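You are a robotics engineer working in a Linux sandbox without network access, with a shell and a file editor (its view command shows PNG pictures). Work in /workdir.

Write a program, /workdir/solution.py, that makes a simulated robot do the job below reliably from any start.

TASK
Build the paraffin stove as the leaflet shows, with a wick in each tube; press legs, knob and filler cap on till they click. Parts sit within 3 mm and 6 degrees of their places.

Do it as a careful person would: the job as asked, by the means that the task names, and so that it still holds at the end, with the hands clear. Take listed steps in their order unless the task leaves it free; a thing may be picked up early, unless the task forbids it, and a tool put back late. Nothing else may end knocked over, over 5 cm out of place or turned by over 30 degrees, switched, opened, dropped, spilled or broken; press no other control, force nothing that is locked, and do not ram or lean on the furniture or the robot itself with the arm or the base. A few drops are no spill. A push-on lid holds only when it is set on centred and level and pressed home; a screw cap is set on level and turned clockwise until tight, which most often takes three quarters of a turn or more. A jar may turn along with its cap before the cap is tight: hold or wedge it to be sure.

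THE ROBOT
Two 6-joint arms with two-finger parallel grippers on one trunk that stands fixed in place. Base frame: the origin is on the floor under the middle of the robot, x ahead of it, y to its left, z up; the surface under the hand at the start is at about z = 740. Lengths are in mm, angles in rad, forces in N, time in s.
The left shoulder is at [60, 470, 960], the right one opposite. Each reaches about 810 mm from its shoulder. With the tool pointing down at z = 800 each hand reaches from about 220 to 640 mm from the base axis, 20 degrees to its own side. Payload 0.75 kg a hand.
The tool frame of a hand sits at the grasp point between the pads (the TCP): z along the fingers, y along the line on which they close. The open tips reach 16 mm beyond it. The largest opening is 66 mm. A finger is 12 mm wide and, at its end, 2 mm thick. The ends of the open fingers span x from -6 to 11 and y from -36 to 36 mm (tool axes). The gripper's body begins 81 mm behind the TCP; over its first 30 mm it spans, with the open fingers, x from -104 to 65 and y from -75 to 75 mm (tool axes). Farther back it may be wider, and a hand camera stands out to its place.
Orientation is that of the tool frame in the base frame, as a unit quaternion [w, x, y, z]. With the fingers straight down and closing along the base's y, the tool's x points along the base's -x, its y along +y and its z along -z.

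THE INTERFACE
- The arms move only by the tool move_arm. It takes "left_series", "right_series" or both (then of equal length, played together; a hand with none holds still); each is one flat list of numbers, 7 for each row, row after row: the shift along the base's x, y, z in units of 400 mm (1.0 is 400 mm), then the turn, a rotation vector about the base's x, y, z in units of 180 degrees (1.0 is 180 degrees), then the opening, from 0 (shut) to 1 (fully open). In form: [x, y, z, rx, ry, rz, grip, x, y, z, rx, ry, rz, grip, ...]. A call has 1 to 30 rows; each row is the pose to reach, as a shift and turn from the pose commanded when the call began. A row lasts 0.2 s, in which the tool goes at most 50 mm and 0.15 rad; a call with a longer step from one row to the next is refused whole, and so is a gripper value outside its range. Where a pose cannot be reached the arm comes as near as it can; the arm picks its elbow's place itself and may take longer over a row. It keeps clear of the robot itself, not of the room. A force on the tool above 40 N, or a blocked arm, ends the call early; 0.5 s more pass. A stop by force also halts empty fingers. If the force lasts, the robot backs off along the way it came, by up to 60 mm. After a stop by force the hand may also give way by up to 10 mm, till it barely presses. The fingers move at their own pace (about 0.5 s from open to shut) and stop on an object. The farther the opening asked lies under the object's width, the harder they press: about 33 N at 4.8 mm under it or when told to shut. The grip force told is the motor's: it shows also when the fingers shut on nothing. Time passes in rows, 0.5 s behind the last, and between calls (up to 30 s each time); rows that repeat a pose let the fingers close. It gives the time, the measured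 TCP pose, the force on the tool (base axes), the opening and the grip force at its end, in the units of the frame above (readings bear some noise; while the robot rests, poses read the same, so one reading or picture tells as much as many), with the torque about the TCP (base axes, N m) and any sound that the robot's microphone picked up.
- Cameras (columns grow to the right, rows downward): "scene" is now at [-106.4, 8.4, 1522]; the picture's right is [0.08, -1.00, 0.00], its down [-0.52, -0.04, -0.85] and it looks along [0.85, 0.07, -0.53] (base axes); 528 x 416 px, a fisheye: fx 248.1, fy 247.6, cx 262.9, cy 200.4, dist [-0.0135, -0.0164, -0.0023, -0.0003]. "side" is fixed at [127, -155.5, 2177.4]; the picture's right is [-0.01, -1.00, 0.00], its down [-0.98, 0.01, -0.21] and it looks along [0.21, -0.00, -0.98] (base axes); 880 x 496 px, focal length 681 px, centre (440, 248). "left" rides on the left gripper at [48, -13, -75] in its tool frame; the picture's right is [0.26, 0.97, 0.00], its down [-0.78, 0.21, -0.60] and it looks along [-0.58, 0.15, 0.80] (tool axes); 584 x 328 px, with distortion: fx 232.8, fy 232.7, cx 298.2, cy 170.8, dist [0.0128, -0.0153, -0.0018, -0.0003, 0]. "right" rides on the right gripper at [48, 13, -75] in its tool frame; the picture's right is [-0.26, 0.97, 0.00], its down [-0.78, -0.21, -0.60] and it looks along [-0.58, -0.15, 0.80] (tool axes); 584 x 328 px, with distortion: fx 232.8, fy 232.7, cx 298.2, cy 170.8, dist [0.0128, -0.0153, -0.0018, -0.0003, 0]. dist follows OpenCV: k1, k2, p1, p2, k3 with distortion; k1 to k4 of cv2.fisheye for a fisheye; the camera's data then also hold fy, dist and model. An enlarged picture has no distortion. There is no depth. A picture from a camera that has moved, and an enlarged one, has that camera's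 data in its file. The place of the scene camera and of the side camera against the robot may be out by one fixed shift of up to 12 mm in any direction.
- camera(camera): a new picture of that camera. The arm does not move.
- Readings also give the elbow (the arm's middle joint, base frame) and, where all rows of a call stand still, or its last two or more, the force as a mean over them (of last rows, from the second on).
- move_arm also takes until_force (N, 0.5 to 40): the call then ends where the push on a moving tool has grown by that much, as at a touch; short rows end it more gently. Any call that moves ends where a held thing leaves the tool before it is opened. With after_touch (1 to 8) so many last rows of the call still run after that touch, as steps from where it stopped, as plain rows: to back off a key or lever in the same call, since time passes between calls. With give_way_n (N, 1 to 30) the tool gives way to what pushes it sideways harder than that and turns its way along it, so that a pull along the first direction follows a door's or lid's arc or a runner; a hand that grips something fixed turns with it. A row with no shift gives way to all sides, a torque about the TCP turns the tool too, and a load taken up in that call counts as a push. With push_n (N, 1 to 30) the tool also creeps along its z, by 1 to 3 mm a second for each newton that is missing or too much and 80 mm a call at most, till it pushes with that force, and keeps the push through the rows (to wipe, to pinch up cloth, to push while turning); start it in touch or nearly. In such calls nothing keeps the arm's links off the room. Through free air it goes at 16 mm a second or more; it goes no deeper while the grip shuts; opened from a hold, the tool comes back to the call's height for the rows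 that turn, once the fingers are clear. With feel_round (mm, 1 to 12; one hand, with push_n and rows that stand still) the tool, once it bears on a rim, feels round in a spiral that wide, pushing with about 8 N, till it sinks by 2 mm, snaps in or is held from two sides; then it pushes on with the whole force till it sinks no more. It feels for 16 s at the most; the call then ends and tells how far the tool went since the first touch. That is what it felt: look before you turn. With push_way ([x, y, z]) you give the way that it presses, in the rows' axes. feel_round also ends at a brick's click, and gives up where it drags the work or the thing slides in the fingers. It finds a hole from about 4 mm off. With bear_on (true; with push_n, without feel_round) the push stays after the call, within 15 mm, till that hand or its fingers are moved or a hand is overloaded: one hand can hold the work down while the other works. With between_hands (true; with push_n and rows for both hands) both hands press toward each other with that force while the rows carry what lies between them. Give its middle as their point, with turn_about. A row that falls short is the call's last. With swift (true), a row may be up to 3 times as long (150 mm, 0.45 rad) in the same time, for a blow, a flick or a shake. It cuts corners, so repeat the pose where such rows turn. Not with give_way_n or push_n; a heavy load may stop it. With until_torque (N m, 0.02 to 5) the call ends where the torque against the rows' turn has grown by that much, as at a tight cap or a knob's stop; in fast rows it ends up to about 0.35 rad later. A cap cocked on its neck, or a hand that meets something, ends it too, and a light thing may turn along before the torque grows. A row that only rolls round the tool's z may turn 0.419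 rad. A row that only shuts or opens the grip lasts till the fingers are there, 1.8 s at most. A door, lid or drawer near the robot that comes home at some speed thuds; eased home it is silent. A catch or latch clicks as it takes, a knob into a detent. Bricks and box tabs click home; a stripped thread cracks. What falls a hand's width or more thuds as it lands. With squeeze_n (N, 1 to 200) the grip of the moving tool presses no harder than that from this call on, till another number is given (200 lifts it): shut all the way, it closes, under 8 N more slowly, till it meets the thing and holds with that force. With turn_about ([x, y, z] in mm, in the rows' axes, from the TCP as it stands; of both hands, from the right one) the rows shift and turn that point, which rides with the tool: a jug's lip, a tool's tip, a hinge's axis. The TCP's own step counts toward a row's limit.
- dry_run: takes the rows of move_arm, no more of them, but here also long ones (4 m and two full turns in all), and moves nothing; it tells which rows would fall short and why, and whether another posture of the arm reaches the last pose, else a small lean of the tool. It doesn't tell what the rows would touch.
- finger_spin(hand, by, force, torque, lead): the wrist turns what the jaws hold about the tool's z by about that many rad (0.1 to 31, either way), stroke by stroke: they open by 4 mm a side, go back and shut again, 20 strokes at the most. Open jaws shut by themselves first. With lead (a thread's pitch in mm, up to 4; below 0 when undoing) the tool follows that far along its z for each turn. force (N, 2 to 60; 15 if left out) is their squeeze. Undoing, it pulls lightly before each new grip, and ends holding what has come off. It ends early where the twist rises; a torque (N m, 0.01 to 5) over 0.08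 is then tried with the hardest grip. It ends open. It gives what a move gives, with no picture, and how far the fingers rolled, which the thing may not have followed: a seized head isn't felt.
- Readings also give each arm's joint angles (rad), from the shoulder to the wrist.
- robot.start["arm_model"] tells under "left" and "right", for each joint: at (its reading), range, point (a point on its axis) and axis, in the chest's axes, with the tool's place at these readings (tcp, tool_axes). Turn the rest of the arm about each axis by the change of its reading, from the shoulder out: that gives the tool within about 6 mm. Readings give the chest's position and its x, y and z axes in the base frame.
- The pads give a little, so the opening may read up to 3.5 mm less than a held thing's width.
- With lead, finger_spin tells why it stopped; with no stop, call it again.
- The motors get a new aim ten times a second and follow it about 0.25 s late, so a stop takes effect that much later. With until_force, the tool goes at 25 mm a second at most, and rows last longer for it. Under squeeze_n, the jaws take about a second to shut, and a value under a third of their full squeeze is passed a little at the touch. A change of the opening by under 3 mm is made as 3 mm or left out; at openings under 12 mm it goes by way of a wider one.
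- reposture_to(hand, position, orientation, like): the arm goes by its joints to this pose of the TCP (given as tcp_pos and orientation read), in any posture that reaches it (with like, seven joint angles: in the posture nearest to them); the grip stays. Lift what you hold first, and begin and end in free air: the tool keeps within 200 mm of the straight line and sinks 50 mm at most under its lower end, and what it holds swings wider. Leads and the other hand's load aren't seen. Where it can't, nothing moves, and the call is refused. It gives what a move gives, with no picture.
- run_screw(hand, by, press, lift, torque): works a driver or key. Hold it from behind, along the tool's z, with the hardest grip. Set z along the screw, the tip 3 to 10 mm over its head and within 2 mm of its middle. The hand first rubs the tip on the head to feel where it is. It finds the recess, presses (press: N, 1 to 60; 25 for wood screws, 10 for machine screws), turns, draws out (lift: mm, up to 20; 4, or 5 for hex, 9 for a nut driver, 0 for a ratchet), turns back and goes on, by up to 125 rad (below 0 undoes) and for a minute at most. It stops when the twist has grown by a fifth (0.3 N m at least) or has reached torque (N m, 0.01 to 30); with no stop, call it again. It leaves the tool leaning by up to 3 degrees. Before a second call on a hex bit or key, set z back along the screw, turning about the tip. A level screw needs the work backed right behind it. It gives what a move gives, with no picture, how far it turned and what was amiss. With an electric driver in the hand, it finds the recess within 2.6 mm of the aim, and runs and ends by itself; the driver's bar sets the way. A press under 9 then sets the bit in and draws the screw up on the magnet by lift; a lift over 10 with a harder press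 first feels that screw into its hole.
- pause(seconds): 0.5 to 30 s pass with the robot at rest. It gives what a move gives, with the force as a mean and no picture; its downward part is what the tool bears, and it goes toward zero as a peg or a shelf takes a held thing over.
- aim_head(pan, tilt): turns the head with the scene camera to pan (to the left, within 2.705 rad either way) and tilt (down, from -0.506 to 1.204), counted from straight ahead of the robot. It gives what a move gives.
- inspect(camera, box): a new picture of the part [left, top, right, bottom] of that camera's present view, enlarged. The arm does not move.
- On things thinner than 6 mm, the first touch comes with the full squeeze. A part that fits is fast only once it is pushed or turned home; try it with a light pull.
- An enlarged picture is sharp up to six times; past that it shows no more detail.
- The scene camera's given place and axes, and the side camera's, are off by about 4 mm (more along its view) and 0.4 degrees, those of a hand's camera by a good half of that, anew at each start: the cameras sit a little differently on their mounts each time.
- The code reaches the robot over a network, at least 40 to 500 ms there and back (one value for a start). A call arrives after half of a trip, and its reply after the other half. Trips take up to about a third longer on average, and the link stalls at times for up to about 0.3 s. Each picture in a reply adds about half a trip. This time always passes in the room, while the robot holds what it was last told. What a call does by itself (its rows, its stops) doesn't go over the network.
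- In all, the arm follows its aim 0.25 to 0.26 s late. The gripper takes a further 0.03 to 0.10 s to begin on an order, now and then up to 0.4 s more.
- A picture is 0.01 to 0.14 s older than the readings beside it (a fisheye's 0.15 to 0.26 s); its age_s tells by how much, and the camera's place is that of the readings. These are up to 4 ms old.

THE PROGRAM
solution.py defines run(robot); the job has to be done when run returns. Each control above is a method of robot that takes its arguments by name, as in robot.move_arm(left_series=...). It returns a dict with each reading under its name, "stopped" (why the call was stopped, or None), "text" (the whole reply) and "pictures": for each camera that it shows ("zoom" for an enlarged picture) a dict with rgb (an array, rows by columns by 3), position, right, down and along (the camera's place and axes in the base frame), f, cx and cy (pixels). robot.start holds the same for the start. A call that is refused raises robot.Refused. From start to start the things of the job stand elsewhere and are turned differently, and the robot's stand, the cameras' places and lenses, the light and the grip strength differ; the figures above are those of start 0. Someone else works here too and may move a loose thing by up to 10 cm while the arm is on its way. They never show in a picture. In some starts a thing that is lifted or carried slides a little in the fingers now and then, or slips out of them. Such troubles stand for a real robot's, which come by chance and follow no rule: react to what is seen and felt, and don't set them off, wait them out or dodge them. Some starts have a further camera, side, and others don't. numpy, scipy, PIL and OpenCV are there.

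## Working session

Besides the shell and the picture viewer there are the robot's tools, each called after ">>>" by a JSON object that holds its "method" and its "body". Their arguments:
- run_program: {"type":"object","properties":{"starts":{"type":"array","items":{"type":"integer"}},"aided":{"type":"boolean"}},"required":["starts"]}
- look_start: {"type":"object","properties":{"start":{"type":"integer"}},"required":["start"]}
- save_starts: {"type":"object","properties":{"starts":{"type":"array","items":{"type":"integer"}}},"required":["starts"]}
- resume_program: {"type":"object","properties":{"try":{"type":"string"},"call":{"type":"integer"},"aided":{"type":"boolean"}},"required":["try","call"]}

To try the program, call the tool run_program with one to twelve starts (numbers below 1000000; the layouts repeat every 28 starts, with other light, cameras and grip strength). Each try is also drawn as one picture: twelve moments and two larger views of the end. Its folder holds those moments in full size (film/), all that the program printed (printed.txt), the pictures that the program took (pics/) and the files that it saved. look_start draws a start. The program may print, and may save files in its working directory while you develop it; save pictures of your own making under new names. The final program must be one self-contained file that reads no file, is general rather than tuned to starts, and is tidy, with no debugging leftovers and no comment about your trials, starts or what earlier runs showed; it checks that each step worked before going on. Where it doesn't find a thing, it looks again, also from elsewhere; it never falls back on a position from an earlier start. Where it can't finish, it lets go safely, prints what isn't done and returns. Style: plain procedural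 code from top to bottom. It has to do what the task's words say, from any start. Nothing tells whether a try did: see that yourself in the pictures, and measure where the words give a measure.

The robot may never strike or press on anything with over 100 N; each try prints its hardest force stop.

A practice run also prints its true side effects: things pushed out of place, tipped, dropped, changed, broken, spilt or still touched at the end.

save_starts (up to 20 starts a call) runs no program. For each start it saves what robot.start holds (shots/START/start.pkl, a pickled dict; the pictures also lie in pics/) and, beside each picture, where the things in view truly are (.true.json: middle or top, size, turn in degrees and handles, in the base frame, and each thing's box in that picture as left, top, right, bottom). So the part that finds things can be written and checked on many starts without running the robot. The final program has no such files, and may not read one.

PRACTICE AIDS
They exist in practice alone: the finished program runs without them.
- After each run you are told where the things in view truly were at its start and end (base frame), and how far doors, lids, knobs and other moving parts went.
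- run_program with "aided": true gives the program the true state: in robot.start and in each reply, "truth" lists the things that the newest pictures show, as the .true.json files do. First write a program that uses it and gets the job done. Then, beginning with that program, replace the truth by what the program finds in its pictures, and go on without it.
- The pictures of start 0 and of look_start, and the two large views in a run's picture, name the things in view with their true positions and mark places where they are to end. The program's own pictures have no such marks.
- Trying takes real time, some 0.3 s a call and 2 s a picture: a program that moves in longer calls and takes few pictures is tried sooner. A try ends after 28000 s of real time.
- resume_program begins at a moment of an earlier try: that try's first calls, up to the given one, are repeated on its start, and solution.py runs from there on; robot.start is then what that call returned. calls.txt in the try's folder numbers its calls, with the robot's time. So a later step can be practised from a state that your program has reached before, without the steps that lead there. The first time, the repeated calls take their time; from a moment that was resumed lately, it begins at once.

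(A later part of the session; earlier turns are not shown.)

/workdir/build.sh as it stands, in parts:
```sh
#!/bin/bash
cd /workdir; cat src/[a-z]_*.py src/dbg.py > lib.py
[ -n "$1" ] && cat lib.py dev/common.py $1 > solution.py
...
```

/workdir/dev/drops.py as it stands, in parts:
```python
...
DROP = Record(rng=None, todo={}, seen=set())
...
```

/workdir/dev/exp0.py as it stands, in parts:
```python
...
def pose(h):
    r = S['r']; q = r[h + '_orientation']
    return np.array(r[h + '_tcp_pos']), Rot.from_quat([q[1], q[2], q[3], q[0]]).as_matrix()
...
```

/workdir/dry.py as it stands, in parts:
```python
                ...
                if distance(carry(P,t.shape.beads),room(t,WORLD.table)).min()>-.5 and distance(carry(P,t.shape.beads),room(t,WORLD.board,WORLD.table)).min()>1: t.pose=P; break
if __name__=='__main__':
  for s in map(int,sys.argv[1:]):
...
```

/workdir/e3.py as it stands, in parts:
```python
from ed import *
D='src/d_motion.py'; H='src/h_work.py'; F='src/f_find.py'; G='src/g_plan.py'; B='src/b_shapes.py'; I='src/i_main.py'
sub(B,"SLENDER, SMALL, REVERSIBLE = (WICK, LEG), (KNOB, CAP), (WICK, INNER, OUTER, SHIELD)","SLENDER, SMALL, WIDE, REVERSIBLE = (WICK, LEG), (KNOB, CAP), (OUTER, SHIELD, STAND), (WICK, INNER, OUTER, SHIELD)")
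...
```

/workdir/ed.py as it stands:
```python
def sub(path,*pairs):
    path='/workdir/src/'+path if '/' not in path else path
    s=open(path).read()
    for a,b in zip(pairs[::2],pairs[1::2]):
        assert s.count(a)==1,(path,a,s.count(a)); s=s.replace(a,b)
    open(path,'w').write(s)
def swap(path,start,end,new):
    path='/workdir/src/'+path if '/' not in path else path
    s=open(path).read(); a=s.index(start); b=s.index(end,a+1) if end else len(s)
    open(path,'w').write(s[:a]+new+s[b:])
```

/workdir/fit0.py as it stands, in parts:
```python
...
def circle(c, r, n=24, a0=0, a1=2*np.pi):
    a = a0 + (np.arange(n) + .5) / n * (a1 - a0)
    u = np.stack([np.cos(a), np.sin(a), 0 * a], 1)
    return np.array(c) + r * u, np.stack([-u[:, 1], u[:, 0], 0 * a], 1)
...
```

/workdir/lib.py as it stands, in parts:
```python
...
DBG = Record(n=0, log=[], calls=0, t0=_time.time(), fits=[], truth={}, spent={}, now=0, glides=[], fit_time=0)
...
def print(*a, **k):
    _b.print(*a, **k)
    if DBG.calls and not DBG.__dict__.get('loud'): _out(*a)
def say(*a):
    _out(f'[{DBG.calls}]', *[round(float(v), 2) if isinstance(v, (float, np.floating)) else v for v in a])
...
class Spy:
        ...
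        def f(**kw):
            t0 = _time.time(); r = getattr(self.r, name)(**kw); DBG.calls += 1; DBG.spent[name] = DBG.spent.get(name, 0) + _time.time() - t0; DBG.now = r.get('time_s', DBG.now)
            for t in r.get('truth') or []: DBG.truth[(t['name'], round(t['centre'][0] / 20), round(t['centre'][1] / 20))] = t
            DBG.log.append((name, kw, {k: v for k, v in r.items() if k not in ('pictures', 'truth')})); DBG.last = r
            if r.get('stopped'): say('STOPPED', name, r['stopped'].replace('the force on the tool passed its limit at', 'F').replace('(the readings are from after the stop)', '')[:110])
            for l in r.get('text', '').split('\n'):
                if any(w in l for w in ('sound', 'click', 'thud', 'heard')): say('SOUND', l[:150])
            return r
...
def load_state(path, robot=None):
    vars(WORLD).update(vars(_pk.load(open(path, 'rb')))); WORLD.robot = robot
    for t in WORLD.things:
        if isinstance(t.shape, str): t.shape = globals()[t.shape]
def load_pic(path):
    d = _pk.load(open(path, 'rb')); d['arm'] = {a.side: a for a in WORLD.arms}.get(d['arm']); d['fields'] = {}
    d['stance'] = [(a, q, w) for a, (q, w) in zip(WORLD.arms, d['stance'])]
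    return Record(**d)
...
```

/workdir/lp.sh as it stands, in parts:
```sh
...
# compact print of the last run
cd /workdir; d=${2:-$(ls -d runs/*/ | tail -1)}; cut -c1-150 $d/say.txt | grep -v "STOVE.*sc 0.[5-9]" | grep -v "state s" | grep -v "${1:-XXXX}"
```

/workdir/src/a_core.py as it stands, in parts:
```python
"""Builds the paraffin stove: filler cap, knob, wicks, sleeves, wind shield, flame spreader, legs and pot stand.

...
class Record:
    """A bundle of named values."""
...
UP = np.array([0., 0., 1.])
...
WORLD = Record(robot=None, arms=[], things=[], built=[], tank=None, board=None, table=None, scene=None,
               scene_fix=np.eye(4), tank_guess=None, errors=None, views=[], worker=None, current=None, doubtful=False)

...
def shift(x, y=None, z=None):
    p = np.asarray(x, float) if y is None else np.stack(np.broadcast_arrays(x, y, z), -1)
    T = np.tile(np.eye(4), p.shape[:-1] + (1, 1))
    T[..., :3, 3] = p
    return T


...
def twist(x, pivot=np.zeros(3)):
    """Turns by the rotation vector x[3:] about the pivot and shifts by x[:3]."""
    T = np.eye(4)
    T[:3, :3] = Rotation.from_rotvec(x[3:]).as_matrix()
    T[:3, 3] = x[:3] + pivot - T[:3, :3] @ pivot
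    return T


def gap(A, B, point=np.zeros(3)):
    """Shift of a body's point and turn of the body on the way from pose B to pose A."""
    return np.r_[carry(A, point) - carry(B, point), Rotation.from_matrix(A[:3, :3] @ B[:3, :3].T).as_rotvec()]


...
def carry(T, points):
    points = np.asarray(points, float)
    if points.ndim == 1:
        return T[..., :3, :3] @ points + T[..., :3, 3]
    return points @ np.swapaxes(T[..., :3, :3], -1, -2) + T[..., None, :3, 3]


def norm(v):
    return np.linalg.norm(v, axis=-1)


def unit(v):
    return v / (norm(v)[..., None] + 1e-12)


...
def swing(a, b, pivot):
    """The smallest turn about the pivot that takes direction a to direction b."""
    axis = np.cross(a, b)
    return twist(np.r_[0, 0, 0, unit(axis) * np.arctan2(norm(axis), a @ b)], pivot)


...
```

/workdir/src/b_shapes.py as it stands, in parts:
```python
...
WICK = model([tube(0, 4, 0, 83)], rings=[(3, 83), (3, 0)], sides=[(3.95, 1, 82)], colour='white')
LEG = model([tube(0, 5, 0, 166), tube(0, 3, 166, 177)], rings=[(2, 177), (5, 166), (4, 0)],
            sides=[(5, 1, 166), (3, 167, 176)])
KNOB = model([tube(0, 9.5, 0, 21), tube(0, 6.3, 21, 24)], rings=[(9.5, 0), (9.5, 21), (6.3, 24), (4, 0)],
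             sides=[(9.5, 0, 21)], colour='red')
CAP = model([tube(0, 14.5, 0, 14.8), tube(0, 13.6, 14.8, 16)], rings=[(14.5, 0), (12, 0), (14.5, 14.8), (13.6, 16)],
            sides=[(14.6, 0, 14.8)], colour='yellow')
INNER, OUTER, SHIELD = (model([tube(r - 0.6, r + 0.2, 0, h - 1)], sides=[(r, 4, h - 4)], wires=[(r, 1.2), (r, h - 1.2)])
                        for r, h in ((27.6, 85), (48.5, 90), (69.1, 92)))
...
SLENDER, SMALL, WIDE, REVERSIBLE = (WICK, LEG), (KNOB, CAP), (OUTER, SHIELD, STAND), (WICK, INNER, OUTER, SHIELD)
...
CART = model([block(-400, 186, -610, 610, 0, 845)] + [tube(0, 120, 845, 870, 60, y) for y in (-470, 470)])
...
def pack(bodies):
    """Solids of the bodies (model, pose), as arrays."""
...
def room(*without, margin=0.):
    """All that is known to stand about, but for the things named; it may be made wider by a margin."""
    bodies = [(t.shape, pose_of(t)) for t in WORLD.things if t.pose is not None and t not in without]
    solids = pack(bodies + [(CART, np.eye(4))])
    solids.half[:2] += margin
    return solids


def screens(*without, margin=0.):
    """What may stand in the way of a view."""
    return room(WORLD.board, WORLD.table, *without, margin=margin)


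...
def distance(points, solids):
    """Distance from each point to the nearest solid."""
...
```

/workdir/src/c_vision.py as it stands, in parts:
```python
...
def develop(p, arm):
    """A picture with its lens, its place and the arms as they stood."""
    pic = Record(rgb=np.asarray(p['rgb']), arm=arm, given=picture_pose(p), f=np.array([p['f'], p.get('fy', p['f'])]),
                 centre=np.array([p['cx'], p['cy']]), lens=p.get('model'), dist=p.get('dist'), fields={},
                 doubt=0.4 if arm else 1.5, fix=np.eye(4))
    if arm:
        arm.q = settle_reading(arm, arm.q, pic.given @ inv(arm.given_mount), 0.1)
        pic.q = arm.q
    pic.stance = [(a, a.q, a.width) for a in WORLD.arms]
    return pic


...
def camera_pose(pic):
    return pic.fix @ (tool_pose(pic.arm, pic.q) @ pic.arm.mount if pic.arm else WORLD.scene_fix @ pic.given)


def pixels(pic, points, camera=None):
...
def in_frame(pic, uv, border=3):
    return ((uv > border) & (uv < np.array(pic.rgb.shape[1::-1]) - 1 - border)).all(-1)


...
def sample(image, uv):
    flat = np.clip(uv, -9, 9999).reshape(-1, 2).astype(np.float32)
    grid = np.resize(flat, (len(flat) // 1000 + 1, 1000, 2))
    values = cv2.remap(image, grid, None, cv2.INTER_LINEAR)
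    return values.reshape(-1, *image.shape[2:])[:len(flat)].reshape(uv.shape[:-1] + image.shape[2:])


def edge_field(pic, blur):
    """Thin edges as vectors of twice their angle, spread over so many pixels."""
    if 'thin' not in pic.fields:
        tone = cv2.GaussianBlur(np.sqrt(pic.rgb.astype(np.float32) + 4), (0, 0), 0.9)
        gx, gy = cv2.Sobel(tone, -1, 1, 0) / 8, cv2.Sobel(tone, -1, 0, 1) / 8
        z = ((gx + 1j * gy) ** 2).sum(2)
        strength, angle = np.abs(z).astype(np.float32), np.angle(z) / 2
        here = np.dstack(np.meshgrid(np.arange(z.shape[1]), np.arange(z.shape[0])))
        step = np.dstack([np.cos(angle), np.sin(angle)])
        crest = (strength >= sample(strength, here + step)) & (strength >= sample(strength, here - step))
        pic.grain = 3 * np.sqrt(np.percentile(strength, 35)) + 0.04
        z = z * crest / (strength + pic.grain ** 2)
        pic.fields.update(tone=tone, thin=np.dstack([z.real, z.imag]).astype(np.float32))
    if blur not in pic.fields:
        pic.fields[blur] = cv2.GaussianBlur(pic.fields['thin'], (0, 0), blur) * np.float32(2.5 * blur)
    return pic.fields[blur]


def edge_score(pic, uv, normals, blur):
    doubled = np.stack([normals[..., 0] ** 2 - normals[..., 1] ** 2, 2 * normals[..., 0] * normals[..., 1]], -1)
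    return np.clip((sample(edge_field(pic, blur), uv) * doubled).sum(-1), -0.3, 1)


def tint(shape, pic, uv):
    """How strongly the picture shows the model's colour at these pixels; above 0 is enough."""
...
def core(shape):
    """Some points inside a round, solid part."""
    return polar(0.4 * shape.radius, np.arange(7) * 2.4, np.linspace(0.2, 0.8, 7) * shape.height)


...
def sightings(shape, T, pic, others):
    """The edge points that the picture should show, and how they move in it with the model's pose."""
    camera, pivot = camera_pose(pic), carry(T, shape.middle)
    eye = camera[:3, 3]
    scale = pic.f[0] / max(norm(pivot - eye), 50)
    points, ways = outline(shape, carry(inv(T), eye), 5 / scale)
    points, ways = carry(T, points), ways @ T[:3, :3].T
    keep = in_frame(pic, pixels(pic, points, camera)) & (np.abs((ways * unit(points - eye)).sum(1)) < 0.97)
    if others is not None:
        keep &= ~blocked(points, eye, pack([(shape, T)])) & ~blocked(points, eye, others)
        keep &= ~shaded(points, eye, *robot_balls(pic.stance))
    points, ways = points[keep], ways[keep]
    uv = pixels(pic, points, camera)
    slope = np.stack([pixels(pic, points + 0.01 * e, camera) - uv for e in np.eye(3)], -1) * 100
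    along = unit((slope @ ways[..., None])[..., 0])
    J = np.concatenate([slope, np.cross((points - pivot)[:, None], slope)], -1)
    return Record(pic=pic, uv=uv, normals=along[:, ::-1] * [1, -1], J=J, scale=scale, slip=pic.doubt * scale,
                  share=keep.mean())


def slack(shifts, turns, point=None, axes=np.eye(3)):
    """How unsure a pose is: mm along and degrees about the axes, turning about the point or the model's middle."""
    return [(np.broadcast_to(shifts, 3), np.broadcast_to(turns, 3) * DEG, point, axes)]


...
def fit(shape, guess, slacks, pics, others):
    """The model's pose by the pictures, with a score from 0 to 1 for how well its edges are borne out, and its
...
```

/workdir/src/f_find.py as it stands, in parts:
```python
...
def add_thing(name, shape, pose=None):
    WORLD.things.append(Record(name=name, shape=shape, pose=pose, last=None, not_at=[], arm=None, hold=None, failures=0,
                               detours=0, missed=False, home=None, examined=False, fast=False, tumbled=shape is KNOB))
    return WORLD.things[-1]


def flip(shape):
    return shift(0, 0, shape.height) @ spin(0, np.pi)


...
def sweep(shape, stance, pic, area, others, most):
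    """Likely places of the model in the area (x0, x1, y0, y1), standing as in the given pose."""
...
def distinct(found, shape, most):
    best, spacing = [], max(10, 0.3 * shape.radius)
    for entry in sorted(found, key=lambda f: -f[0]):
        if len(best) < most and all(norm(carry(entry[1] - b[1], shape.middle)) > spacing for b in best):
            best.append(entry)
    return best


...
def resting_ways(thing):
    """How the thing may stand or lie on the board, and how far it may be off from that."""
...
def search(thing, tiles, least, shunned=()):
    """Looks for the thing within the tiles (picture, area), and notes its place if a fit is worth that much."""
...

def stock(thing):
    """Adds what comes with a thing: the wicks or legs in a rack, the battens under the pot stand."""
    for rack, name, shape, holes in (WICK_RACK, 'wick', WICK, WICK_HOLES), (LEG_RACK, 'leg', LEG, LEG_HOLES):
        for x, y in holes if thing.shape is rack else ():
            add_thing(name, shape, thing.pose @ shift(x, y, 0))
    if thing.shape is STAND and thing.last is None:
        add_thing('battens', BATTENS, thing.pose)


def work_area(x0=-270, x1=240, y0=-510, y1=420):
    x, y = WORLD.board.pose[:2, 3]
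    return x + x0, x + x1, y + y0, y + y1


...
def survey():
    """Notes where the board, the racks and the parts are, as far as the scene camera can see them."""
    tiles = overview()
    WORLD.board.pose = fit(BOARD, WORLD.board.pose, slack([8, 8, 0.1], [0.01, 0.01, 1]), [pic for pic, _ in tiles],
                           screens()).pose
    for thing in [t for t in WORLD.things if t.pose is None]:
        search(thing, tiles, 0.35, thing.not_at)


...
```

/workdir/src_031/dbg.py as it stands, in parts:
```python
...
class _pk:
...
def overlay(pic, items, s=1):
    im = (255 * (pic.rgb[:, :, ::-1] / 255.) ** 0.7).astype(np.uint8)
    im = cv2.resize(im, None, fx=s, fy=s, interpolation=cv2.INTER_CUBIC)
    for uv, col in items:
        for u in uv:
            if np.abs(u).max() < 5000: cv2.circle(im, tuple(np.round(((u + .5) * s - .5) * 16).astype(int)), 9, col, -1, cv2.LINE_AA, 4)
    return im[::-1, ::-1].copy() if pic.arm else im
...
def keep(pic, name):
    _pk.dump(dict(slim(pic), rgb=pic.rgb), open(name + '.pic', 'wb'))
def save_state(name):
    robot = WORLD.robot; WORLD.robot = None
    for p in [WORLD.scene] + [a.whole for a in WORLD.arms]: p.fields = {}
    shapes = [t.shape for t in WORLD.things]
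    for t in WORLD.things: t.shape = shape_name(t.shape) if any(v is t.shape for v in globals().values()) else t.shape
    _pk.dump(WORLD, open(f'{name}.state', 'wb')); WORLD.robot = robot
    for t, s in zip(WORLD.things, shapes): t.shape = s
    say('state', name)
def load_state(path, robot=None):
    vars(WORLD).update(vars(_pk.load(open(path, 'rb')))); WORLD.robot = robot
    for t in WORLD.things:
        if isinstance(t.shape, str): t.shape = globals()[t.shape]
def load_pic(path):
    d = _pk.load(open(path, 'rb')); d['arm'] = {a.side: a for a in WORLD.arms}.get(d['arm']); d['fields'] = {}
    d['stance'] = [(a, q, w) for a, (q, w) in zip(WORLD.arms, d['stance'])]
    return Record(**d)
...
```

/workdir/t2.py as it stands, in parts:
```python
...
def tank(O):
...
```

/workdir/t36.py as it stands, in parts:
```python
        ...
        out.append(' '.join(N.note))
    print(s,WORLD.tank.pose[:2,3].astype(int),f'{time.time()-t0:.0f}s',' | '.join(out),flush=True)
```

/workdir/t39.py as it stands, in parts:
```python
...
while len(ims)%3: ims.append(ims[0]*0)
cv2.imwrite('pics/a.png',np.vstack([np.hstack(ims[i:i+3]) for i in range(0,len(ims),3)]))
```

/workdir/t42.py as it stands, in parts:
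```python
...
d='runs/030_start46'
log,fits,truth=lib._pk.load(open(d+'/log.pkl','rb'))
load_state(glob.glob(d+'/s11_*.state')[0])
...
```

```bash
cd /workdir && cat > t50.py <<'E'
import lib,sys,re,pickle,glob,json,os
from lib import *
DBG.quiet=True
def tile_calls(d,after):
    kinds=[l.split()[3] for l in open(d+'/calls.txt')]
    for i in range(after,len(kinds)-6):
        if kinds[i:i+6]==['inspect']*6 and (i+6==len(kinds) or kinds[i+6]!='inspect' or after>20): return list(range(i+1,i+7))
def drops(d): return [(int(m[1]),m[2],np.array(m[3].split(),float)) for m in re.finditer(r'\[(\d+)\] DROP ([a-z ]+) \[(.*?)\]',open(d+'/say.txt').read())]
def state_before(d,call):
    return max((f for f in glob.glob(d+'/s*_*.state') if int(f.split('_')[-1][:-6])<call),key=lambda f:int(f.split('_')[-1][:-6]))
if __name__=='__main__':
    ims=[]
    for spec in sys.argv[1:]:
        s,k,t=map(int,spec.split(':')); d=f'runs/032_start{s}'; call,name,p=drops(d)[k]
        load_state(state_before(d,call)); c0,c1=tile_calls(d,5),tile_calls(d,call)
        a,b=load_pic(f'{d}/p{c0[t]}.pic'),load_pic(f'{d}/p{c1[t]}.pic')
        im=(255*(b.rgb[:,:,::-1]/255.)**.7).astype(np.uint8); im=cv2.resize(im,(426,426*im.shape[0]//im.shape[1])); print(s,name,b.rgb.shape,a.f,b.f,a.centre,b.centre)
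        cv2.putText(im,f'{s} {name}',(5,20),0,0.6,(0,255,255),2); ims.append(im)
    while len(ims)%3: ims.append(ims[0]*0)
    cv2.imwrite('pics/a.png',np.vstack([np.hstack(ims[i:i+3]) for i in range(0,len(ims),3)]))
E
python3 t50.py 84:1:1 89:1:1 95:1:2 87:0:2 90:0:2 93:0:2 94:0:2 86:2:1 92:0:2
```

```text
84 leg (528, 528, 3) [1002.4 1002.4] [1003.5 1003.5] [-28.9 128.1] [-29.  130.5]
89 leg (528, 528, 3) [1010.9 1010.9] [1019.5 1019.5] [274.7 140.3] [272.5 136.7]
95 leg (528, 528, 3) [978.8 978.8] [970.8 970.8] [603.  133.7] [598.1 136.9]
87 wick (528, 528, 3) [1037.2 1037.2] [1037.2 1037.2] [479.7 136.9] [479.7 136.9]
90 wick (528, 528, 3) [1023.9 1023.9] [1012. 1012.] [548.2 141. ] [548.  139.4]
93 wick (528, 528, 3) [1002.4 1002.4] [1005.6 1005.6] [576.  139.2] [572.3 139.1]
94 wick (528, 528, 3) [1015.2 1015.2] [1015.2 1015.2] [548.  146.5] [548.  148.8]
86 inner sleeve (528, 528, 3) [1029.4 1029.4] [1020.6 1020.6] [ 55.6 135.5] [ 59.6 136.6]
92 wick (528, 528, 3) [979.8 979.8] [991. 991.] [635.1 151.5] [636.3 148.2]
```

View /workdir/pics/a.png

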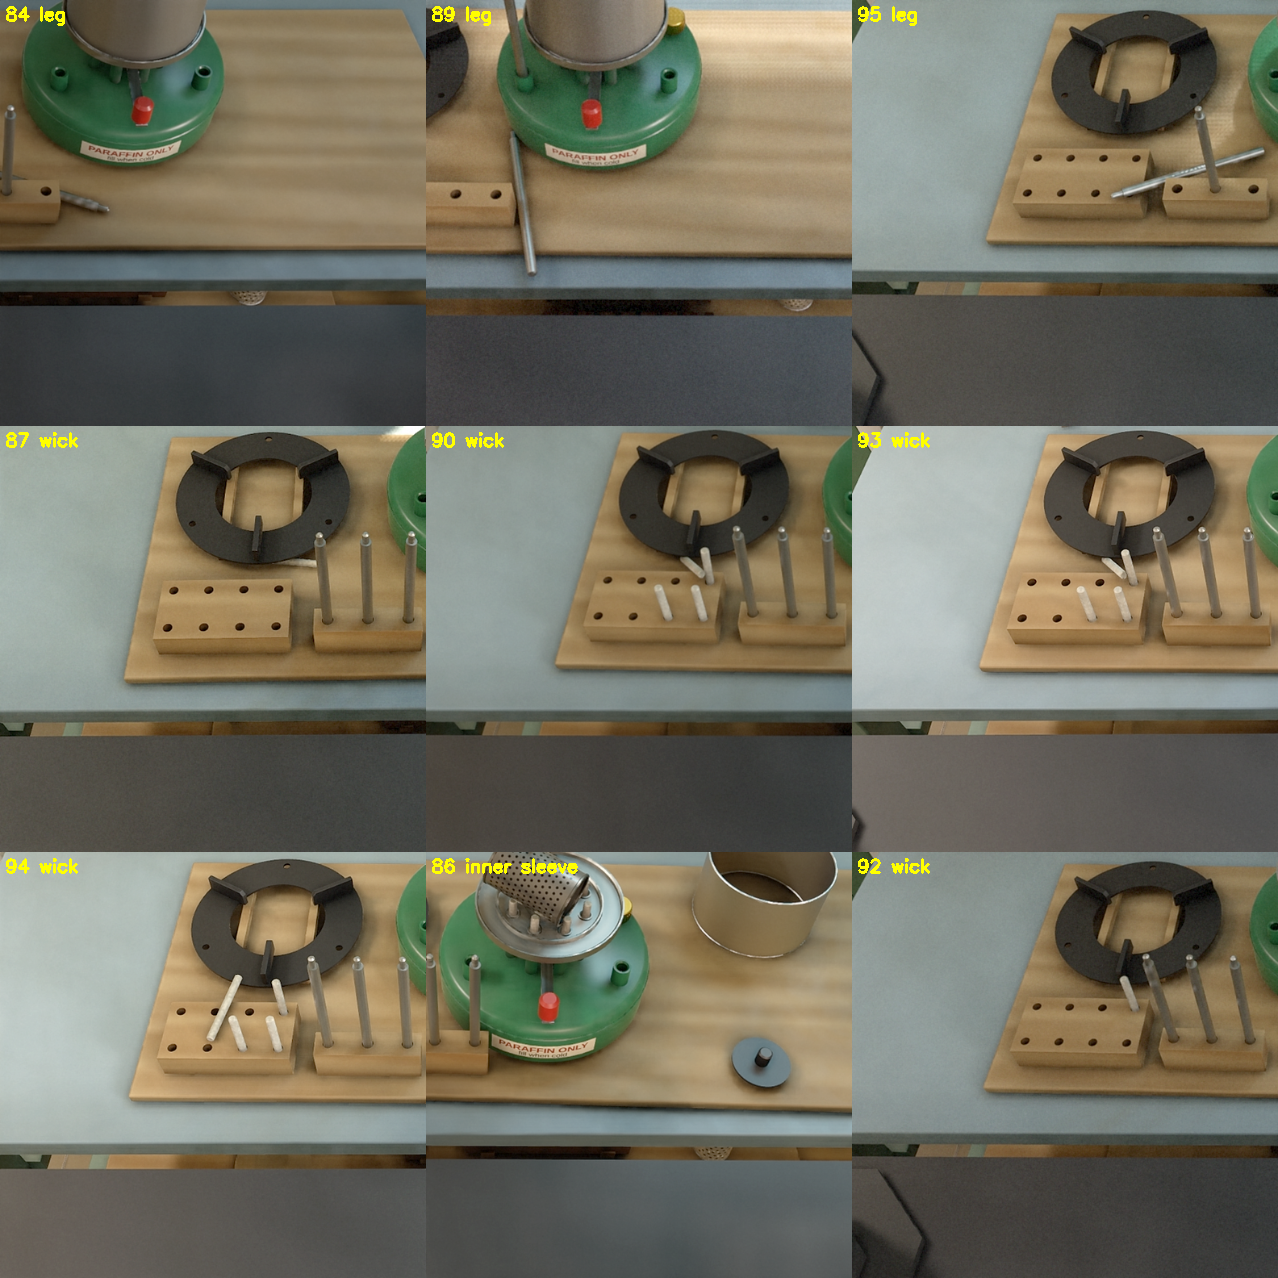

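```bash
cd /workdir && rm -rf src_032 && cp -r src src_032 && cat > t51.py <<'E'
from t50 import *
def change(pic,before):
    edge_field(pic,1.5); edge_field(before,1.5)
    size=pic.rgb.shape[1::-1]; grid=np.dstack(np.meshgrid(*map(np.arange,size)))
    rays=np.dstack([(grid-pic.centre)/pic.f,np.ones(size[::-1])])
    uv=pixels(before,carry(camera_pose(pic),rays))
    now,then=pic.fields['tone'],sample(before.fields['tone'],uv)
    inside=in_frame(before,uv)
    d=norm(now-then*np.median(now[inside]/then[inside],0))*inside
    return d
ims=[]
for spec in sys.argv[1:]:
    s,k,t=map(int,spec.split(':')); d=f'runs/032_start{s}'; call,name,p=drops(d)[k]
    load_state(state_before(d,call)); c0,c1=tile_calls(d,5),tile_calls(d,call)
    a,b=load_pic(f'{d}/p{c0[t]}.pic'),load_pic(f'{d}/p{c1[t]}.pic')
    c=change(b,a); print(s,np.percentile(c,[50,75,90,99]),b.grain)
    im=cv2.applyColorMap(np.clip(c*80,0,255).astype(np.uint8),cv2.COLORMAP_INFERNO); ims.append(cv2.resize(im,(400,400))[:300])
cv2.imwrite('pics/a.png',np.vstack([np.hstack(ims[i:i+3]) for i in range(0,len(ims),3)]))
E
python3 t51.py 84:1:1 89:1:1 95:1:2 87:0:2 90:0:2 86:2:1
```

```text
84 [ 0.26  1.77  5.14 10.06] 0.18816218
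89 [ 0.39  1.57  5.84 12.29] 0.32074612
95 [0.2  0.38 0.79 4.79] 0.25431532
87 [0.17 0.29 0.47 3.03] 0.23651183
90 [0.12 0.23 0.42 2.57] 0.18041867
86 [ 0.35  2.3   5.01 10.23] 0.18751702
```

View /workdir/pics/a.png

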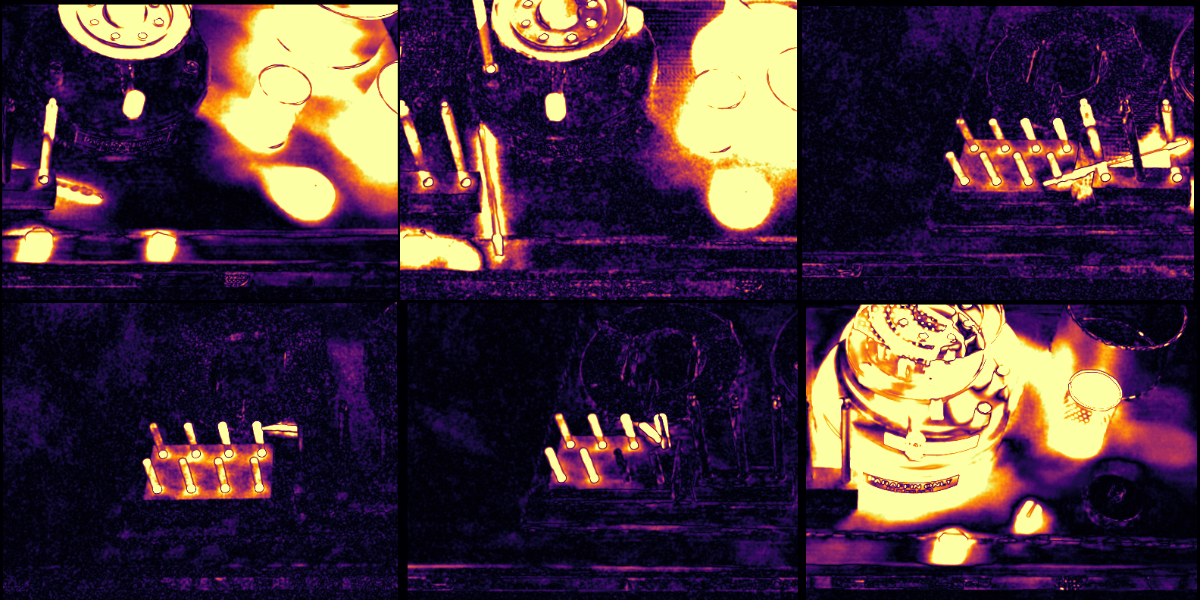

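```bash
cd /workdir && python3 - <<'E'
from ed import *
sub('src/a_core.py', """               scene_fix=np.eye(4), tank_guess=None, errors=None, views=[], worker=None, current=None, doubtful=False)""",
"""               scene_fix=np.eye(4), first_tiles=None, tank_guess=None, errors=None, views=[], worker=None,
               current=None, doubtful=False)""")
sub('src/c_vision.py', """def edge_score(pic, uv, normals, blur):""", '''def new_edges(pic, before):
    """A copy of the picture with only those edges that an earlier one from the same place does not have."""
    edge_field(pic, 1.5)
    size, thin = pic.rgb.shape[1::-1], pic.fields['thin']
    rays = np.dstack([(np.dstack(np.meshgrid(*map(np.arange, size))) - pic.centre) / pic.f, np.ones(size[::-1])])
    old = sample(edge_field(before, 1.5), pixels(before, carry(camera_pose(pic), rays)))
    fresh = np.clip(1 - 2 * (old * unit(thin)).sum(-1, keepdims=True), 0, 1)
    return Record(**{**vars(pic), 'fields': dict(tone=pic.fields['tone'], thin=thin * fresh.astype(np.float32))})


def edge_score(pic, uv, normals, blur):''',
"""    along = unit((slope @ ways[..., None])[..., 0])
""", """    along = (slope @ ways[..., None])[..., 0]
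""", """    return Record(pic=pic, uv=uv, normals=along[:, ::-1] * [1, -1], J=J, scale=scale, slip=pic.doubt * scale,
                  share=keep.mean())""", """    return Record(pic=pic, uv=uv, normals=unit(along)[:, ::-1] * [1, -1], J=J, scale=scale, slip=pic.doubt * scale,
                  share=keep.mean(), lengths=norm(along) / scale)""")
sub('src/f_find.py', """                               detours=0, missed=False, home=None, examined=False, fast=False, tumbled=shape is KNOB))""",
"""                               detours=0, missed=False, home=None, examined=False, fast=False, tumbled=shape is KNOB,
                               handled=False, guesses=[]))""",
"""def stock(thing):""", '''def rests(shape, poses, solids):
    """In which of the poses the part rests on the solids without sinking in; a rod needs both halves borne."""
    if shape not in SLENDER:
        return np.abs(distance(carry(poses, shape.beads), solids).min(-1) - 0.5) < 3.5
    gaps = distance(carry(poses, np.outer(np.linspace(3, shape.height - 3, 20), UP)), solids) - shape.radius
    return (gaps.min(-1) > -3.5) & (np.maximum(gaps[:, :11].min(-1), gaps[:, 9:].min(-1)) < 3.5)


def look_alikes(shape, pose, eye):
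    """Poses that give much the same picture: nearer and farther, and for a rod slid along and leaning."""
    middle, poses = carry(pose, shape.middle), pose[None]
    ray = unit(eye - middle)
    if shape in SLENDER:
        across = unit(np.cross(ray, pose[:3, 2]))
        leans = np.array([twist(np.r_[0, 0, 0, across * a], middle) for a in np.arange(-1.1, 1.1, 12 / shape.height)])
        poses = (leans[:, None] @ pose @ shift(0, 0, np.linspace(-0.4, 0.4, 11) * shape.height)).reshape(-1, 4, 4)
    return (shift(np.outer(np.arange(-84, 85, 4), ray))[:, None] @ poses).reshape(-1, 4, 4)


def evidence(shape, T, pic, others, blur):
    """How many more of the edges that should show are there than missing."""
    s = sightings(shape, T, pic, others)
    if not len(s.uv):
        return 0.
    return (edge_score(pic, s.uv, s.normals, blur) + 2 * tint(shape, pic, pixels(pic, carry(T, core(shape)))).mean()
            - (0.5 if shape.colour else 0.3)) @ s.lengths


def search_fallen(thing, tiles):
    """Looks for a part that fell, by what is new in the view; it may lie on the stove or lean on a rack."""
    shape, others, solids, cart = thing.shape, screens(thing), room(thing), pack([(CART, np.eye(4))])
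    ways, doubt = resting_ways(thing)
    floor, (x, y) = WORLD.board.pose.copy(), WORLD.tank.pose[:2, 3]
    floor[:2, 3] = 0
    found, best = [], []
    for (pic, area), (before, _) in zip(tiles, WORLD.first_tiles):
        pic = new_edges(pic, before)
        for part in WORLD.built:
            for uv in sightings(part.shape, part.pose, pic, screens(part)).uv:
                cv2.circle(pic.fields['thin'], uv.round().astype(int).tolist(), 4, (0, 0), -1)
        for level, where in (0, area), (60, (x - 130, x + 130, y - 130, y + 130)), (130, (x - 80, x + 80, y - 80, y + 80)):
            found += [f for way in ways for f in sweep(shape, shift(level * UP) @ floor @ way, pic, where, cart, 4)]
    for _, T, pic in distinct(found, shape, 8):
        poses = look_alikes(shape, fit(shape, T, doubt, [pic], cart).pose, camera_pose(pic)[:3, 3])
        rated = [(evidence(shape, T, pic, others, 3), T) for T in poses[rests(shape, poses, solids)]]
        for _, T in sorted(rated, key=lambda r: -r[0])[:4]:
            T = fit(shape, T, slack(2, 3), [pic], others).pose
            if all(norm(carry(T, shape.middle) - p) > 8 for p in thing.not_at):
                best.append((evidence(shape, T, pic, others, 1.5), T))
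    best = [T for worth, T in sorted(best, key=lambda b: -b[0]) if worth > 3]
    if best:
        thing.pose = best[0]
        thing.guesses = [T for T in best[1:] if norm(carry(T - best[0], shape.middle)) < 50][:5]
    return bool(best)


def stock(thing):''',
"""    for thing in [t for t in WORLD.things if t.pose is None]:
        search(thing, tiles, 0.35, thing.not_at)
""", """    WORLD.first_tiles = WORLD.first_tiles or tiles
    for thing in [t for t in WORLD.things if t.pose is None]:
        if thing.handled:
            search_fallen(thing, tiles)
        else:
            search(thing, tiles, 0.35, thing.not_at)
""")
sub('src/dbg.py', "    for p in [WORLD.scene] + [a.whole for a in WORLD.arms]: p.fields = {}", "    for p in [WORLD.scene] + [a.whole for a in WORLD.arms] + [p for p, _ in WORLD.first_tiles or []]: p.fields = {}",
"        if isinstance(t.shape, str): t.shape = globals()[t.shape]", "        if isinstance(t.shape, str): t.shape = globals()[t.shape]\n        vars(t).setdefault('handled', False); vars(t).setdefault('guesses', [])")
E
./build.sh
cat > t52.py <<'E'
from t50 import *
import time
TRUE={(87,0):(419,114,756),(90,0):(399,197,779),(93,0):(396,220,779),(94,0):(381,226,786),(95,1):(350,147,775),(86,2):(426,-67,920)}
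SH={'wick':WICK,'leg':LEG,'inner sleeve':INNER,'knob':KNOB,'filler cap':CAP}
AREAS=lambda:[work_area(x0,x1,y0,y1) for x0,x1 in((-270,-50),(-50,240)) for y0,y1 in((-510,-200),(-200,110),(110,420))]
def prep(s,k):
    d=f'runs/032_start{s}'; call,name,p=drops(d)[k]
    nxt=min((f for f in glob.glob(d+'/s*_*.state') if int(f.split('_')[-1][:-6])>call),key=lambda f:int(f.split('_')[-1][:-6]),default=None)
    load_state(state_before(d,call)); c0,c1=tile_calls(d,5),tile_calls(d,call)
    WORLD.first_tiles=[(load_pic(f'{d}/p{c}.pic'),a) for c,a in zip(c0,AREAS())]
    tiles=[(load_pic(f'{d}/p{c}.pic'),a) for c,a in zip(c1,AREAS())]
    fits=pickle.load(open(d+'/log.pkl','rb'))[1] if 0 else lib._pk.load(open(d+'/log.pkl','rb'))[1]
    last=[f for f in fits if max(f['pics'])<call and globals().get(f['shape']) is SH[name]][-1]
    thing=min((t for t in WORLD.things if t.name==name and t not in WORLD.built),key=lambda t:norm(t.pose[:3,3]-last['pose'][:3,3]))
    thing.pose=None; thing.tumbled=thing.handled=True; thing.examined=False; thing.last=carry(WORLD.tank.pose,p); thing.not_at=[]
    for a in WORLD.arms: a.q=a.aim=a.rest; a.load=None; a.width=66.
    return thing,tiles
if __name__=='__main__':
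    ims=[]; lib._pk=lib.__dict__['_pk']
    for spec in sys.argv[1:]:
        s,k=map(int,spec.split(':')); thing,tiles=prep(s,k); t0=time.time()
        ok=search_fallen(thing,tiles); sh=thing.shape
        print(spec,thing.name,ok,f'{time.time()-t0:.0f}s',*((carry(thing.pose,sh.middle).round(),thing.pose[:3,2],[carry(g,sh.middle).round().tolist() for g in thing.guesses]) if ok else ()),'true',TRUE.get((s,k)),flush=True)
        if ok:
            m=carry(thing.pose,sh.middle); pic=min((p for p,_ in tiles),key=lambda p:np.abs(pixels(p,m)-264).max())
            im=overlay(pic,[(sightings(sh,thing.pose,pic,screens(thing)).uv,(0,0,255))]); u=pixels(pic,m).astype(int)
            im=cv2.copyMakeBorder(im,130,130,130,130,cv2.BORDER_CONSTANT)[max(u[1],0):u[1]+260,max(u[0],0):u[0]+260]; im=cv2.resize(im,(260,260)); cv2.putText(im,spec,(5,20),0,0.6,(0,255,255),2); ims.append(im)
    if ims: cv2.imwrite(f'pics/{os.environ.get("O","a")}.png',np.hstack(ims))
E
(O=b1 timeout 560 python3 t52.py 87:0 90:0 94:0 92:0 > o1.txt 2>&1 &  O=b2 timeout 560 python3 t52.py 84:1 89:1 95:1 86:2 > o2.txt 2>&1; wait); tail -8 o1.txt o2.txt | cut -c1-300
```

```text
tail: option used in invalid context -- 8
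```

```bash
cd /workdir && cat o1.txt o2.txt | cut -c1-300 | tail -n 20
```

```text
87:0 wick False 39s true (419, 114, 756)
90:0 wick True 36s [388. 192. 786.] [ 0.68  0.48 -0.55] [[393.0, 196.0, 782.0], [390.0, 195.0, 785.0], [388.0, 194.0, 788.0], [387.0, 177.0, 790.0], [364.0, 170.0, 820.0]] true (399, 197, 779)
94:0 wick True 39s [375. 229. 790.] [-0.98  0.21 -0.06] [[376.0, 230.0, 789.0], [376.0, 231.0, 786.0], [374.0, 230.0, 789.0], [379.0, 229.0, 788.0], [378.0, 230.0, 786.0]] true (381, 226, 786)
92:0 wick False 35s true None
84:1 leg True 58s [ 575. -442.  757.] [ 0.03  1.   -0.04] [[572.0, -441.0, 760.0], [574.0, -445.0, 758.0], [573.0, -444.0, 760.0], [575.0, -445.0, 757.0], [572.0, -443.0, 760.0]] true None
89:1 leg True 58s [ 243. -179.  746.] [ 0.    1.   -0.01] [[243.0, -178.0, 745.0], [243.0, -177.0, 746.0], [243.0, -193.0, 746.0], [244.0, -194.0, 742.0], [243.0, -188.0, 745.0]] true None
95:1 leg True 45s [ 555. -303.  757.] [-0.02  1.    0.02] [[552.0, -302.0, 760.0], [553.0, -302.0, 759.0], [555.0, -304.0, 757.0], [553.0, -301.0, 759.0], [551.0, -302.0, 761.0]] true (350, 147, 775)
86:2 inner sleeve True 21s [381. -23. 838.] [-0.21  0.97 -0.11] [[376.0, -24.0, 844.0], [379.0, -23.0, 841.0], [374.0, -24.0, 847.0]] true (426, -67, 920)
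```

```bash
cd /workdir && cat > t53.py <<'E'
from t52 import *
ims=[]
for spec in sys.argv[1:]:
    s,k,t=map(int,spec.split(':')); thing,tiles=prep(s,k)
    pic=new_edges(tiles[t][0],WORLD.first_tiles[t][0])
    im=(255*norm(pic.fields['thin']).clip(0,1)).astype(np.uint8); ims.append(cv2.resize(im,(426,426),interpolation=cv2.INTER_AREA))
cv2.imwrite('pics/a.png',np.vstack([np.hstack(ims[i:i+3]) for i in range(0,len(ims),3)]))
E
python3 t53.py 84:1:1 89:1:1 89:1:0 95:1:2 87:0:2 86:2:1
```

```text
(no output)
```

View /workdir/pics/a.png

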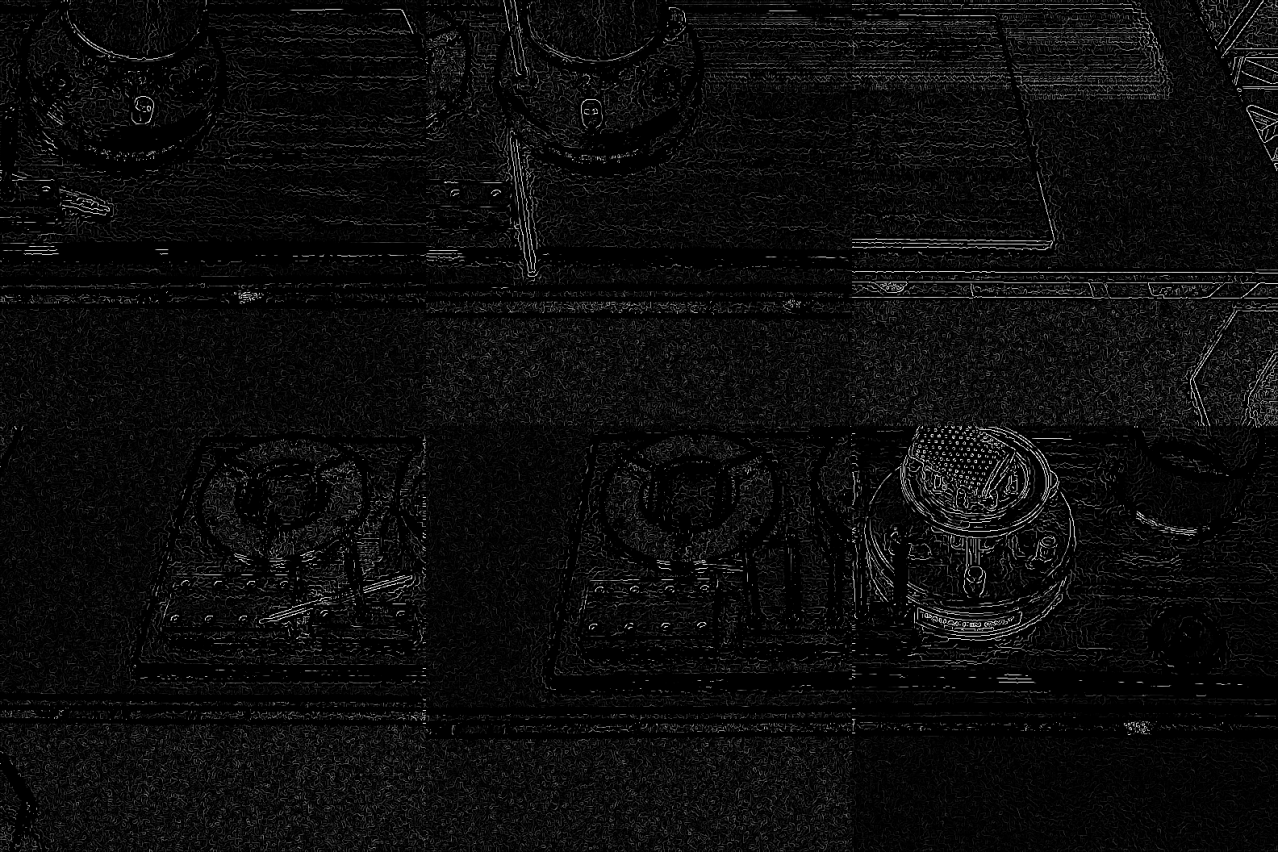

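```bash
cd /workdir && cat > t54.py <<'E'
from t52 import *
thing,tiles=prep(89,1)
for (a,_),(b,_) in zip(tiles,WORLD.first_tiles): print(a.id,b.id,a.f,b.f,a.centre,b.centre,gap(camera_pose(a),camera_pose(b))*[1,1,1,57,57,57],gap(a.given,b.given)*[1,1,1,57,57,57])
E
python3 t54.py; sed -n 5,16p runs/032_start89/calls.txt | tr '\n' ';'
```

```text
753 9 [943.1 943.1] [936.6 936.6] [-123.2  133. ] [-118.7  133.9] [-0.1 -0.   0.   0.   0.  -0. ] [-0.1  0.   0.   0.   0.  -0. ]
754 10 [1019.5 1019.5] [1010.9 1010.9] [272.5 136.7] [274.7 140.3] [ 0.  0.  0.  0.  0. -0.] [ 0.  0.  0.  0.  0. -0.]
755 11 [932. 932.] [941.1 941.1] [660.2 133.5] [665.7 134.8] [0. 0. 0. 0. 0. 0.] [0. 0. 0. 0. 0. 0.]
756 12 [1104.4 1104.4] [1108.3 1108.3] [-121.6  396.3] [-117.7  396.5] [0. 0. 0. 0. 0. 0.] [0. 0. 0. 0. 0. 0.]
757 13 [1203.2 1203.2] [1197.1 1197.1] [271.2 396.2] [273.8 395.5] [0. 0. 0. 0. 0. 0.] [0. 0. 0. 0. 0. 0.]
758 14 [1096.8 1096.8] [1107. 1107.] [656.4 395.7] [662.4 396.9] [0. 0. 0. 0. 0. 0.] [0. 0. 0. 0. 0. 0.]
5 8.4 s aim_head;6 8.6 s camera;7 9.0 s inspect;8 9.7 s inspect;9 11.0 s inspect;10 11.3 s inspect;11 11.7 s inspect;12 12.0 s inspect;13 12.3 s inspect;14 12.7 s inspect;15 44.4 s reposture_to;16 45.5 s move_arm;
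```

```bash
cd /workdir && python3 - <<'E'
from ed import *
swap('src/c_vision.py', 'def new_edges', 'def edge_score', '''def new_edges(pic, before):
    """A copy of the picture with only its strong edges, less those of an earlier picture from the same place."""
    pic, size = Record(**{**vars(pic), 'fields': {}, 'faint': 0.4}), pic.rgb.shape[1::-1]
    edge_field(pic, 1.5)
    rays = np.dstack([(np.dstack(np.meshgrid(*map(np.arange, size))) - pic.centre) / pic.f, np.ones(size[::-1])])
    old = sample(edge_field(before, 1.5), pixels(before, carry(camera_pose(pic), 800 * rays)))
    pic.fields['thin'] *= np.clip(1 - 2 * (old * unit(pic.fields['thin'])).sum(-1, keepdims=True), 0, 1)
    del pic.fields[1.5]
    return pic


''')
sub('src/c_vision.py', "np.percentile(strength, 35)) + 0.04", "np.percentile(strength, 35)) + pic.faint",
"doubt=0.4 if arm else 1.5, fix=np.eye(4))", "doubt=0.4 if arm else 1.5, faint=0.04, fix=np.eye(4))")
sub('src/dbg.py', "d['fields'] = {}\n", "d['fields'] = {}; d.setdefault('faint', 0.04)\n")
sub('src/f_find.py', "    best = [T for worth, T in sorted(best", "    DBG.best = sorted([(round(w, 1), carry(T, shape.middle).round().tolist()) for w, T in best])[::-1]  #DBG\n    best = [T for worth, T in sorted(best")
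sub('t52.py'.join(['/workdir/','']), "        if ok:\n", "        print('    ',[(float(w),p) for i,(w,p) in enumerate(DBG.best) if all(norm(np.subtract(p,q))>12 for _,q in DBG.best[:i])][:4])\n        if ok:\n")
E
./build.sh; (O=b1 timeout 560 python3 t52.py 87:0 90:0 94:0 92:0 93:0 > o1.txt 2>&1 &  O=b2 timeout 560 python3 t52.py 84:1 89:1 95:1 86:2 > o2.txt 2>&1; wait); cat o1.txt o2.txt | sed 's/\[\[.*\]\] true/ true/' | cut -c1-200
```

```text
87:0 wick False 38s true (419, 114, 756)
     [(0.0, [590.0, -140.0, 684.0]), (0.0, [488.0, -112.0, 813.0]), (0.0, [470.0, -122.0, 827.0]), (0.0, [466.0, -92.0, 838.0])]
90:0 wick True 36s [366. 170. 822.] [-0.1  -0.06  0.99]  true (399, 197, 779)
     [(4.4, [366.0, 170.0, 822.0]), (4.0, [392.0, 179.0, 790.0]), (2.7, [471.0, 204.0, 686.0]), (2.3, [452.0, 198.0, 687.0])]
94:0 wick True 39s [379. 231. 784.] [-0.98  0.19  0.  ]  true (381, 226, 786)
     [(23.9, [379.0, 231.0, 784.0]), (-1.4, [634.0, -341.0, 758.0]), (-1.4, [323.0, 162.0, 829.0]), (-2.2, [321.0, 200.0, 823.0])]
92:0 wick False 37s true None
     [(0.0, [623.0, 1.0, 683.0]), (0.0, [476.0, 65.0, 686.0]), (0.0, [473.0, -21.0, 683.0]), (0.0, [469.0, 36.0, 686.0])]
93:0 wick True 41s [402. 217. 780.] [ 0.68  0.49 -0.55]  true (396, 220, 779)
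     [(6.9, [402.0, 217.0, 780.0]), (0.0, [493.0, -38.0, 816.0]), (0.0, [473.0, -17.0, 840.0]), (0.0, [405.0, 201.0, 789.0])]
84:1 leg False 57s true None
     [(1.4, [396.0, -78.0, 684.0]), (1.4, [349.0, -64.0, 758.0]), (-2.0, [467.0, -546.0, 759.0]), (-4.5, [486.0, -555.0, 747.0])]
89:1 leg True 58s [382. 144. 686.] [0.98 0.22 0.04]  true None
     [(17.5, [382.0, 144.0, 686.0]), (12.0, [334.0, 130.0, 769.0]), (-5.7, [282.0, 109.0, 765.0]), (-6.5, [269.0, 104.0, 761.0])]
95:1 leg True 59s [343. 149. 775.] [-0.44  0.88  0.2 ]  true (350, 147, 775)
     [(7.4, [343.0, 149.0, 775.0]), (5.5, [327.0, 136.0, 802.0]), (5.3, [318.0, 129.0, 818.0]), (2.3, [553.0, -301.0, 760.0])]
86:2 inner sleeve True 26s [507. -73. 843.] [ 0.62  0.78 -0.09]  true (426, -67, 920)
     [(4.9, [516.0, -74.0, 835.0]), (4.9, [507.0, -73.0, 843.0]), (2.1, [491.0, -73.0, 861.0]), (1.2, [452.0, -43.0, 873.0])]
```

```bash
cd /workdir && cat > t55.py <<'E'
from t52 import *
def rod(shape,mid,axis): return shift(np.array(mid,float))@swing(UP,unit(np.array(axis,float)),np.zeros(3))@shift(-shape.middle)
CASES=[(89,1,1,(342,131,757),(.98,.2,0)),(84,1,1,(349,-64,758),None),(95,1,2,(350,147,775),(-.44,.88,.2)),(87,0,2,(419,114,756),(.12,.99,0)),(90,0,2,(399,197,779),(.68,.48,-.55)),(86,2,1,(426,-67,920),(.34,.94,0))]
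ims=[]
for s,k,t,mid,ax in CASES:
    thing,tiles=prep(s,k); sh=thing.shape; raw=tiles[t][0]; pic=new_edges(raw,WORLD.first_tiles[t][0]); others=screens(thing)
    T=rod(sh,mid,ax or (.4,.92,0))
    seen=max((fit(sh,T@f,slack(4,8),[pic],others) for f in (np.eye(4),flip(sh))),key=lambda r:r.score); T=seen.pose
    S=sightings(sh,T,pic,others)
    print(s,carry(T,sh.middle).round(),T[:3,2],'score',round(seen.score,2),'raw',edge_score(raw,S.uv,S.normals,1.5).mean().round(2),'n',seen.count,'tint',tint(sh,pic,pixels(pic,carry(T,core(sh)))),'ev',round(evidence(sh,T,pic,others,1.5),1),rests(sh,T[None],room(thing)))
    u=pixels(pic,carry(T,sh.middle)).astype(int); h=110
    def crop(im): return cv2.resize(cv2.copyMakeBorder(im,h,h,h,h,cv2.BORDER_CONSTANT)[max(u[1],0):u[1]+2*h,max(u[0],0):u[0]+2*h],(320,320))
    e=cv2.cvtColor((255*norm(pic.fields['thin']).clip(0,1)).astype(np.uint8),cv2.COLOR_GRAY2BGR)
    ims.append(np.hstack([crop(overlay(raw,[(S.uv,(0,0,255))])),crop(e)]))
cv2.imwrite('pics/a.png',np.vstack([np.hstack(ims[i:i+2]) for i in range(0,len(ims),2)]))
E
python3 t55.py
```

```text
89 [343. 133. 757.] [ 0.97  0.23 -0.01] score 0.47 raw 0.62 n 83 tint [0. 0. 0. 0. 0. 0. 0.] ev 12.4 [ True]
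84 [351. -64. 759.] [ 0.35  0.93 -0.02] score 0.32 raw 0.56 n 34 tint [0. 0. 0. 0. 0. 0. 0.] ev 0.7 [ True]
95 [348. 145. 772.] [ 0.51 -0.79 -0.35] score 0.4 raw 0.56 n 75 tint [0. 0. 0. 0. 0. 0. 0.] ev 6.7 [False]
87 [420. 114. 756.] [0.11 0.99 0.  ] score 0.32 raw 0.82 n 16 tint [ 0.2   0.17  0.04  0.01 -0.17 -0.11 -0.16] ev -2.9 [ True]
90 [399. 197. 779.] [ 0.68  0.48 -0.55] score 0.0 raw 0.17 n 0 tint [0.16 0.2  0.16 0.2  0.2  0.2  0.16] ev -0.7 [False]
86 [424. -66. 919.] [0.5  0.85 0.17] score 0.5 raw 0.7 n 114 tint [0. 0. 0. 0. 0. 0. 0.] ev 20.0 [ True]
```

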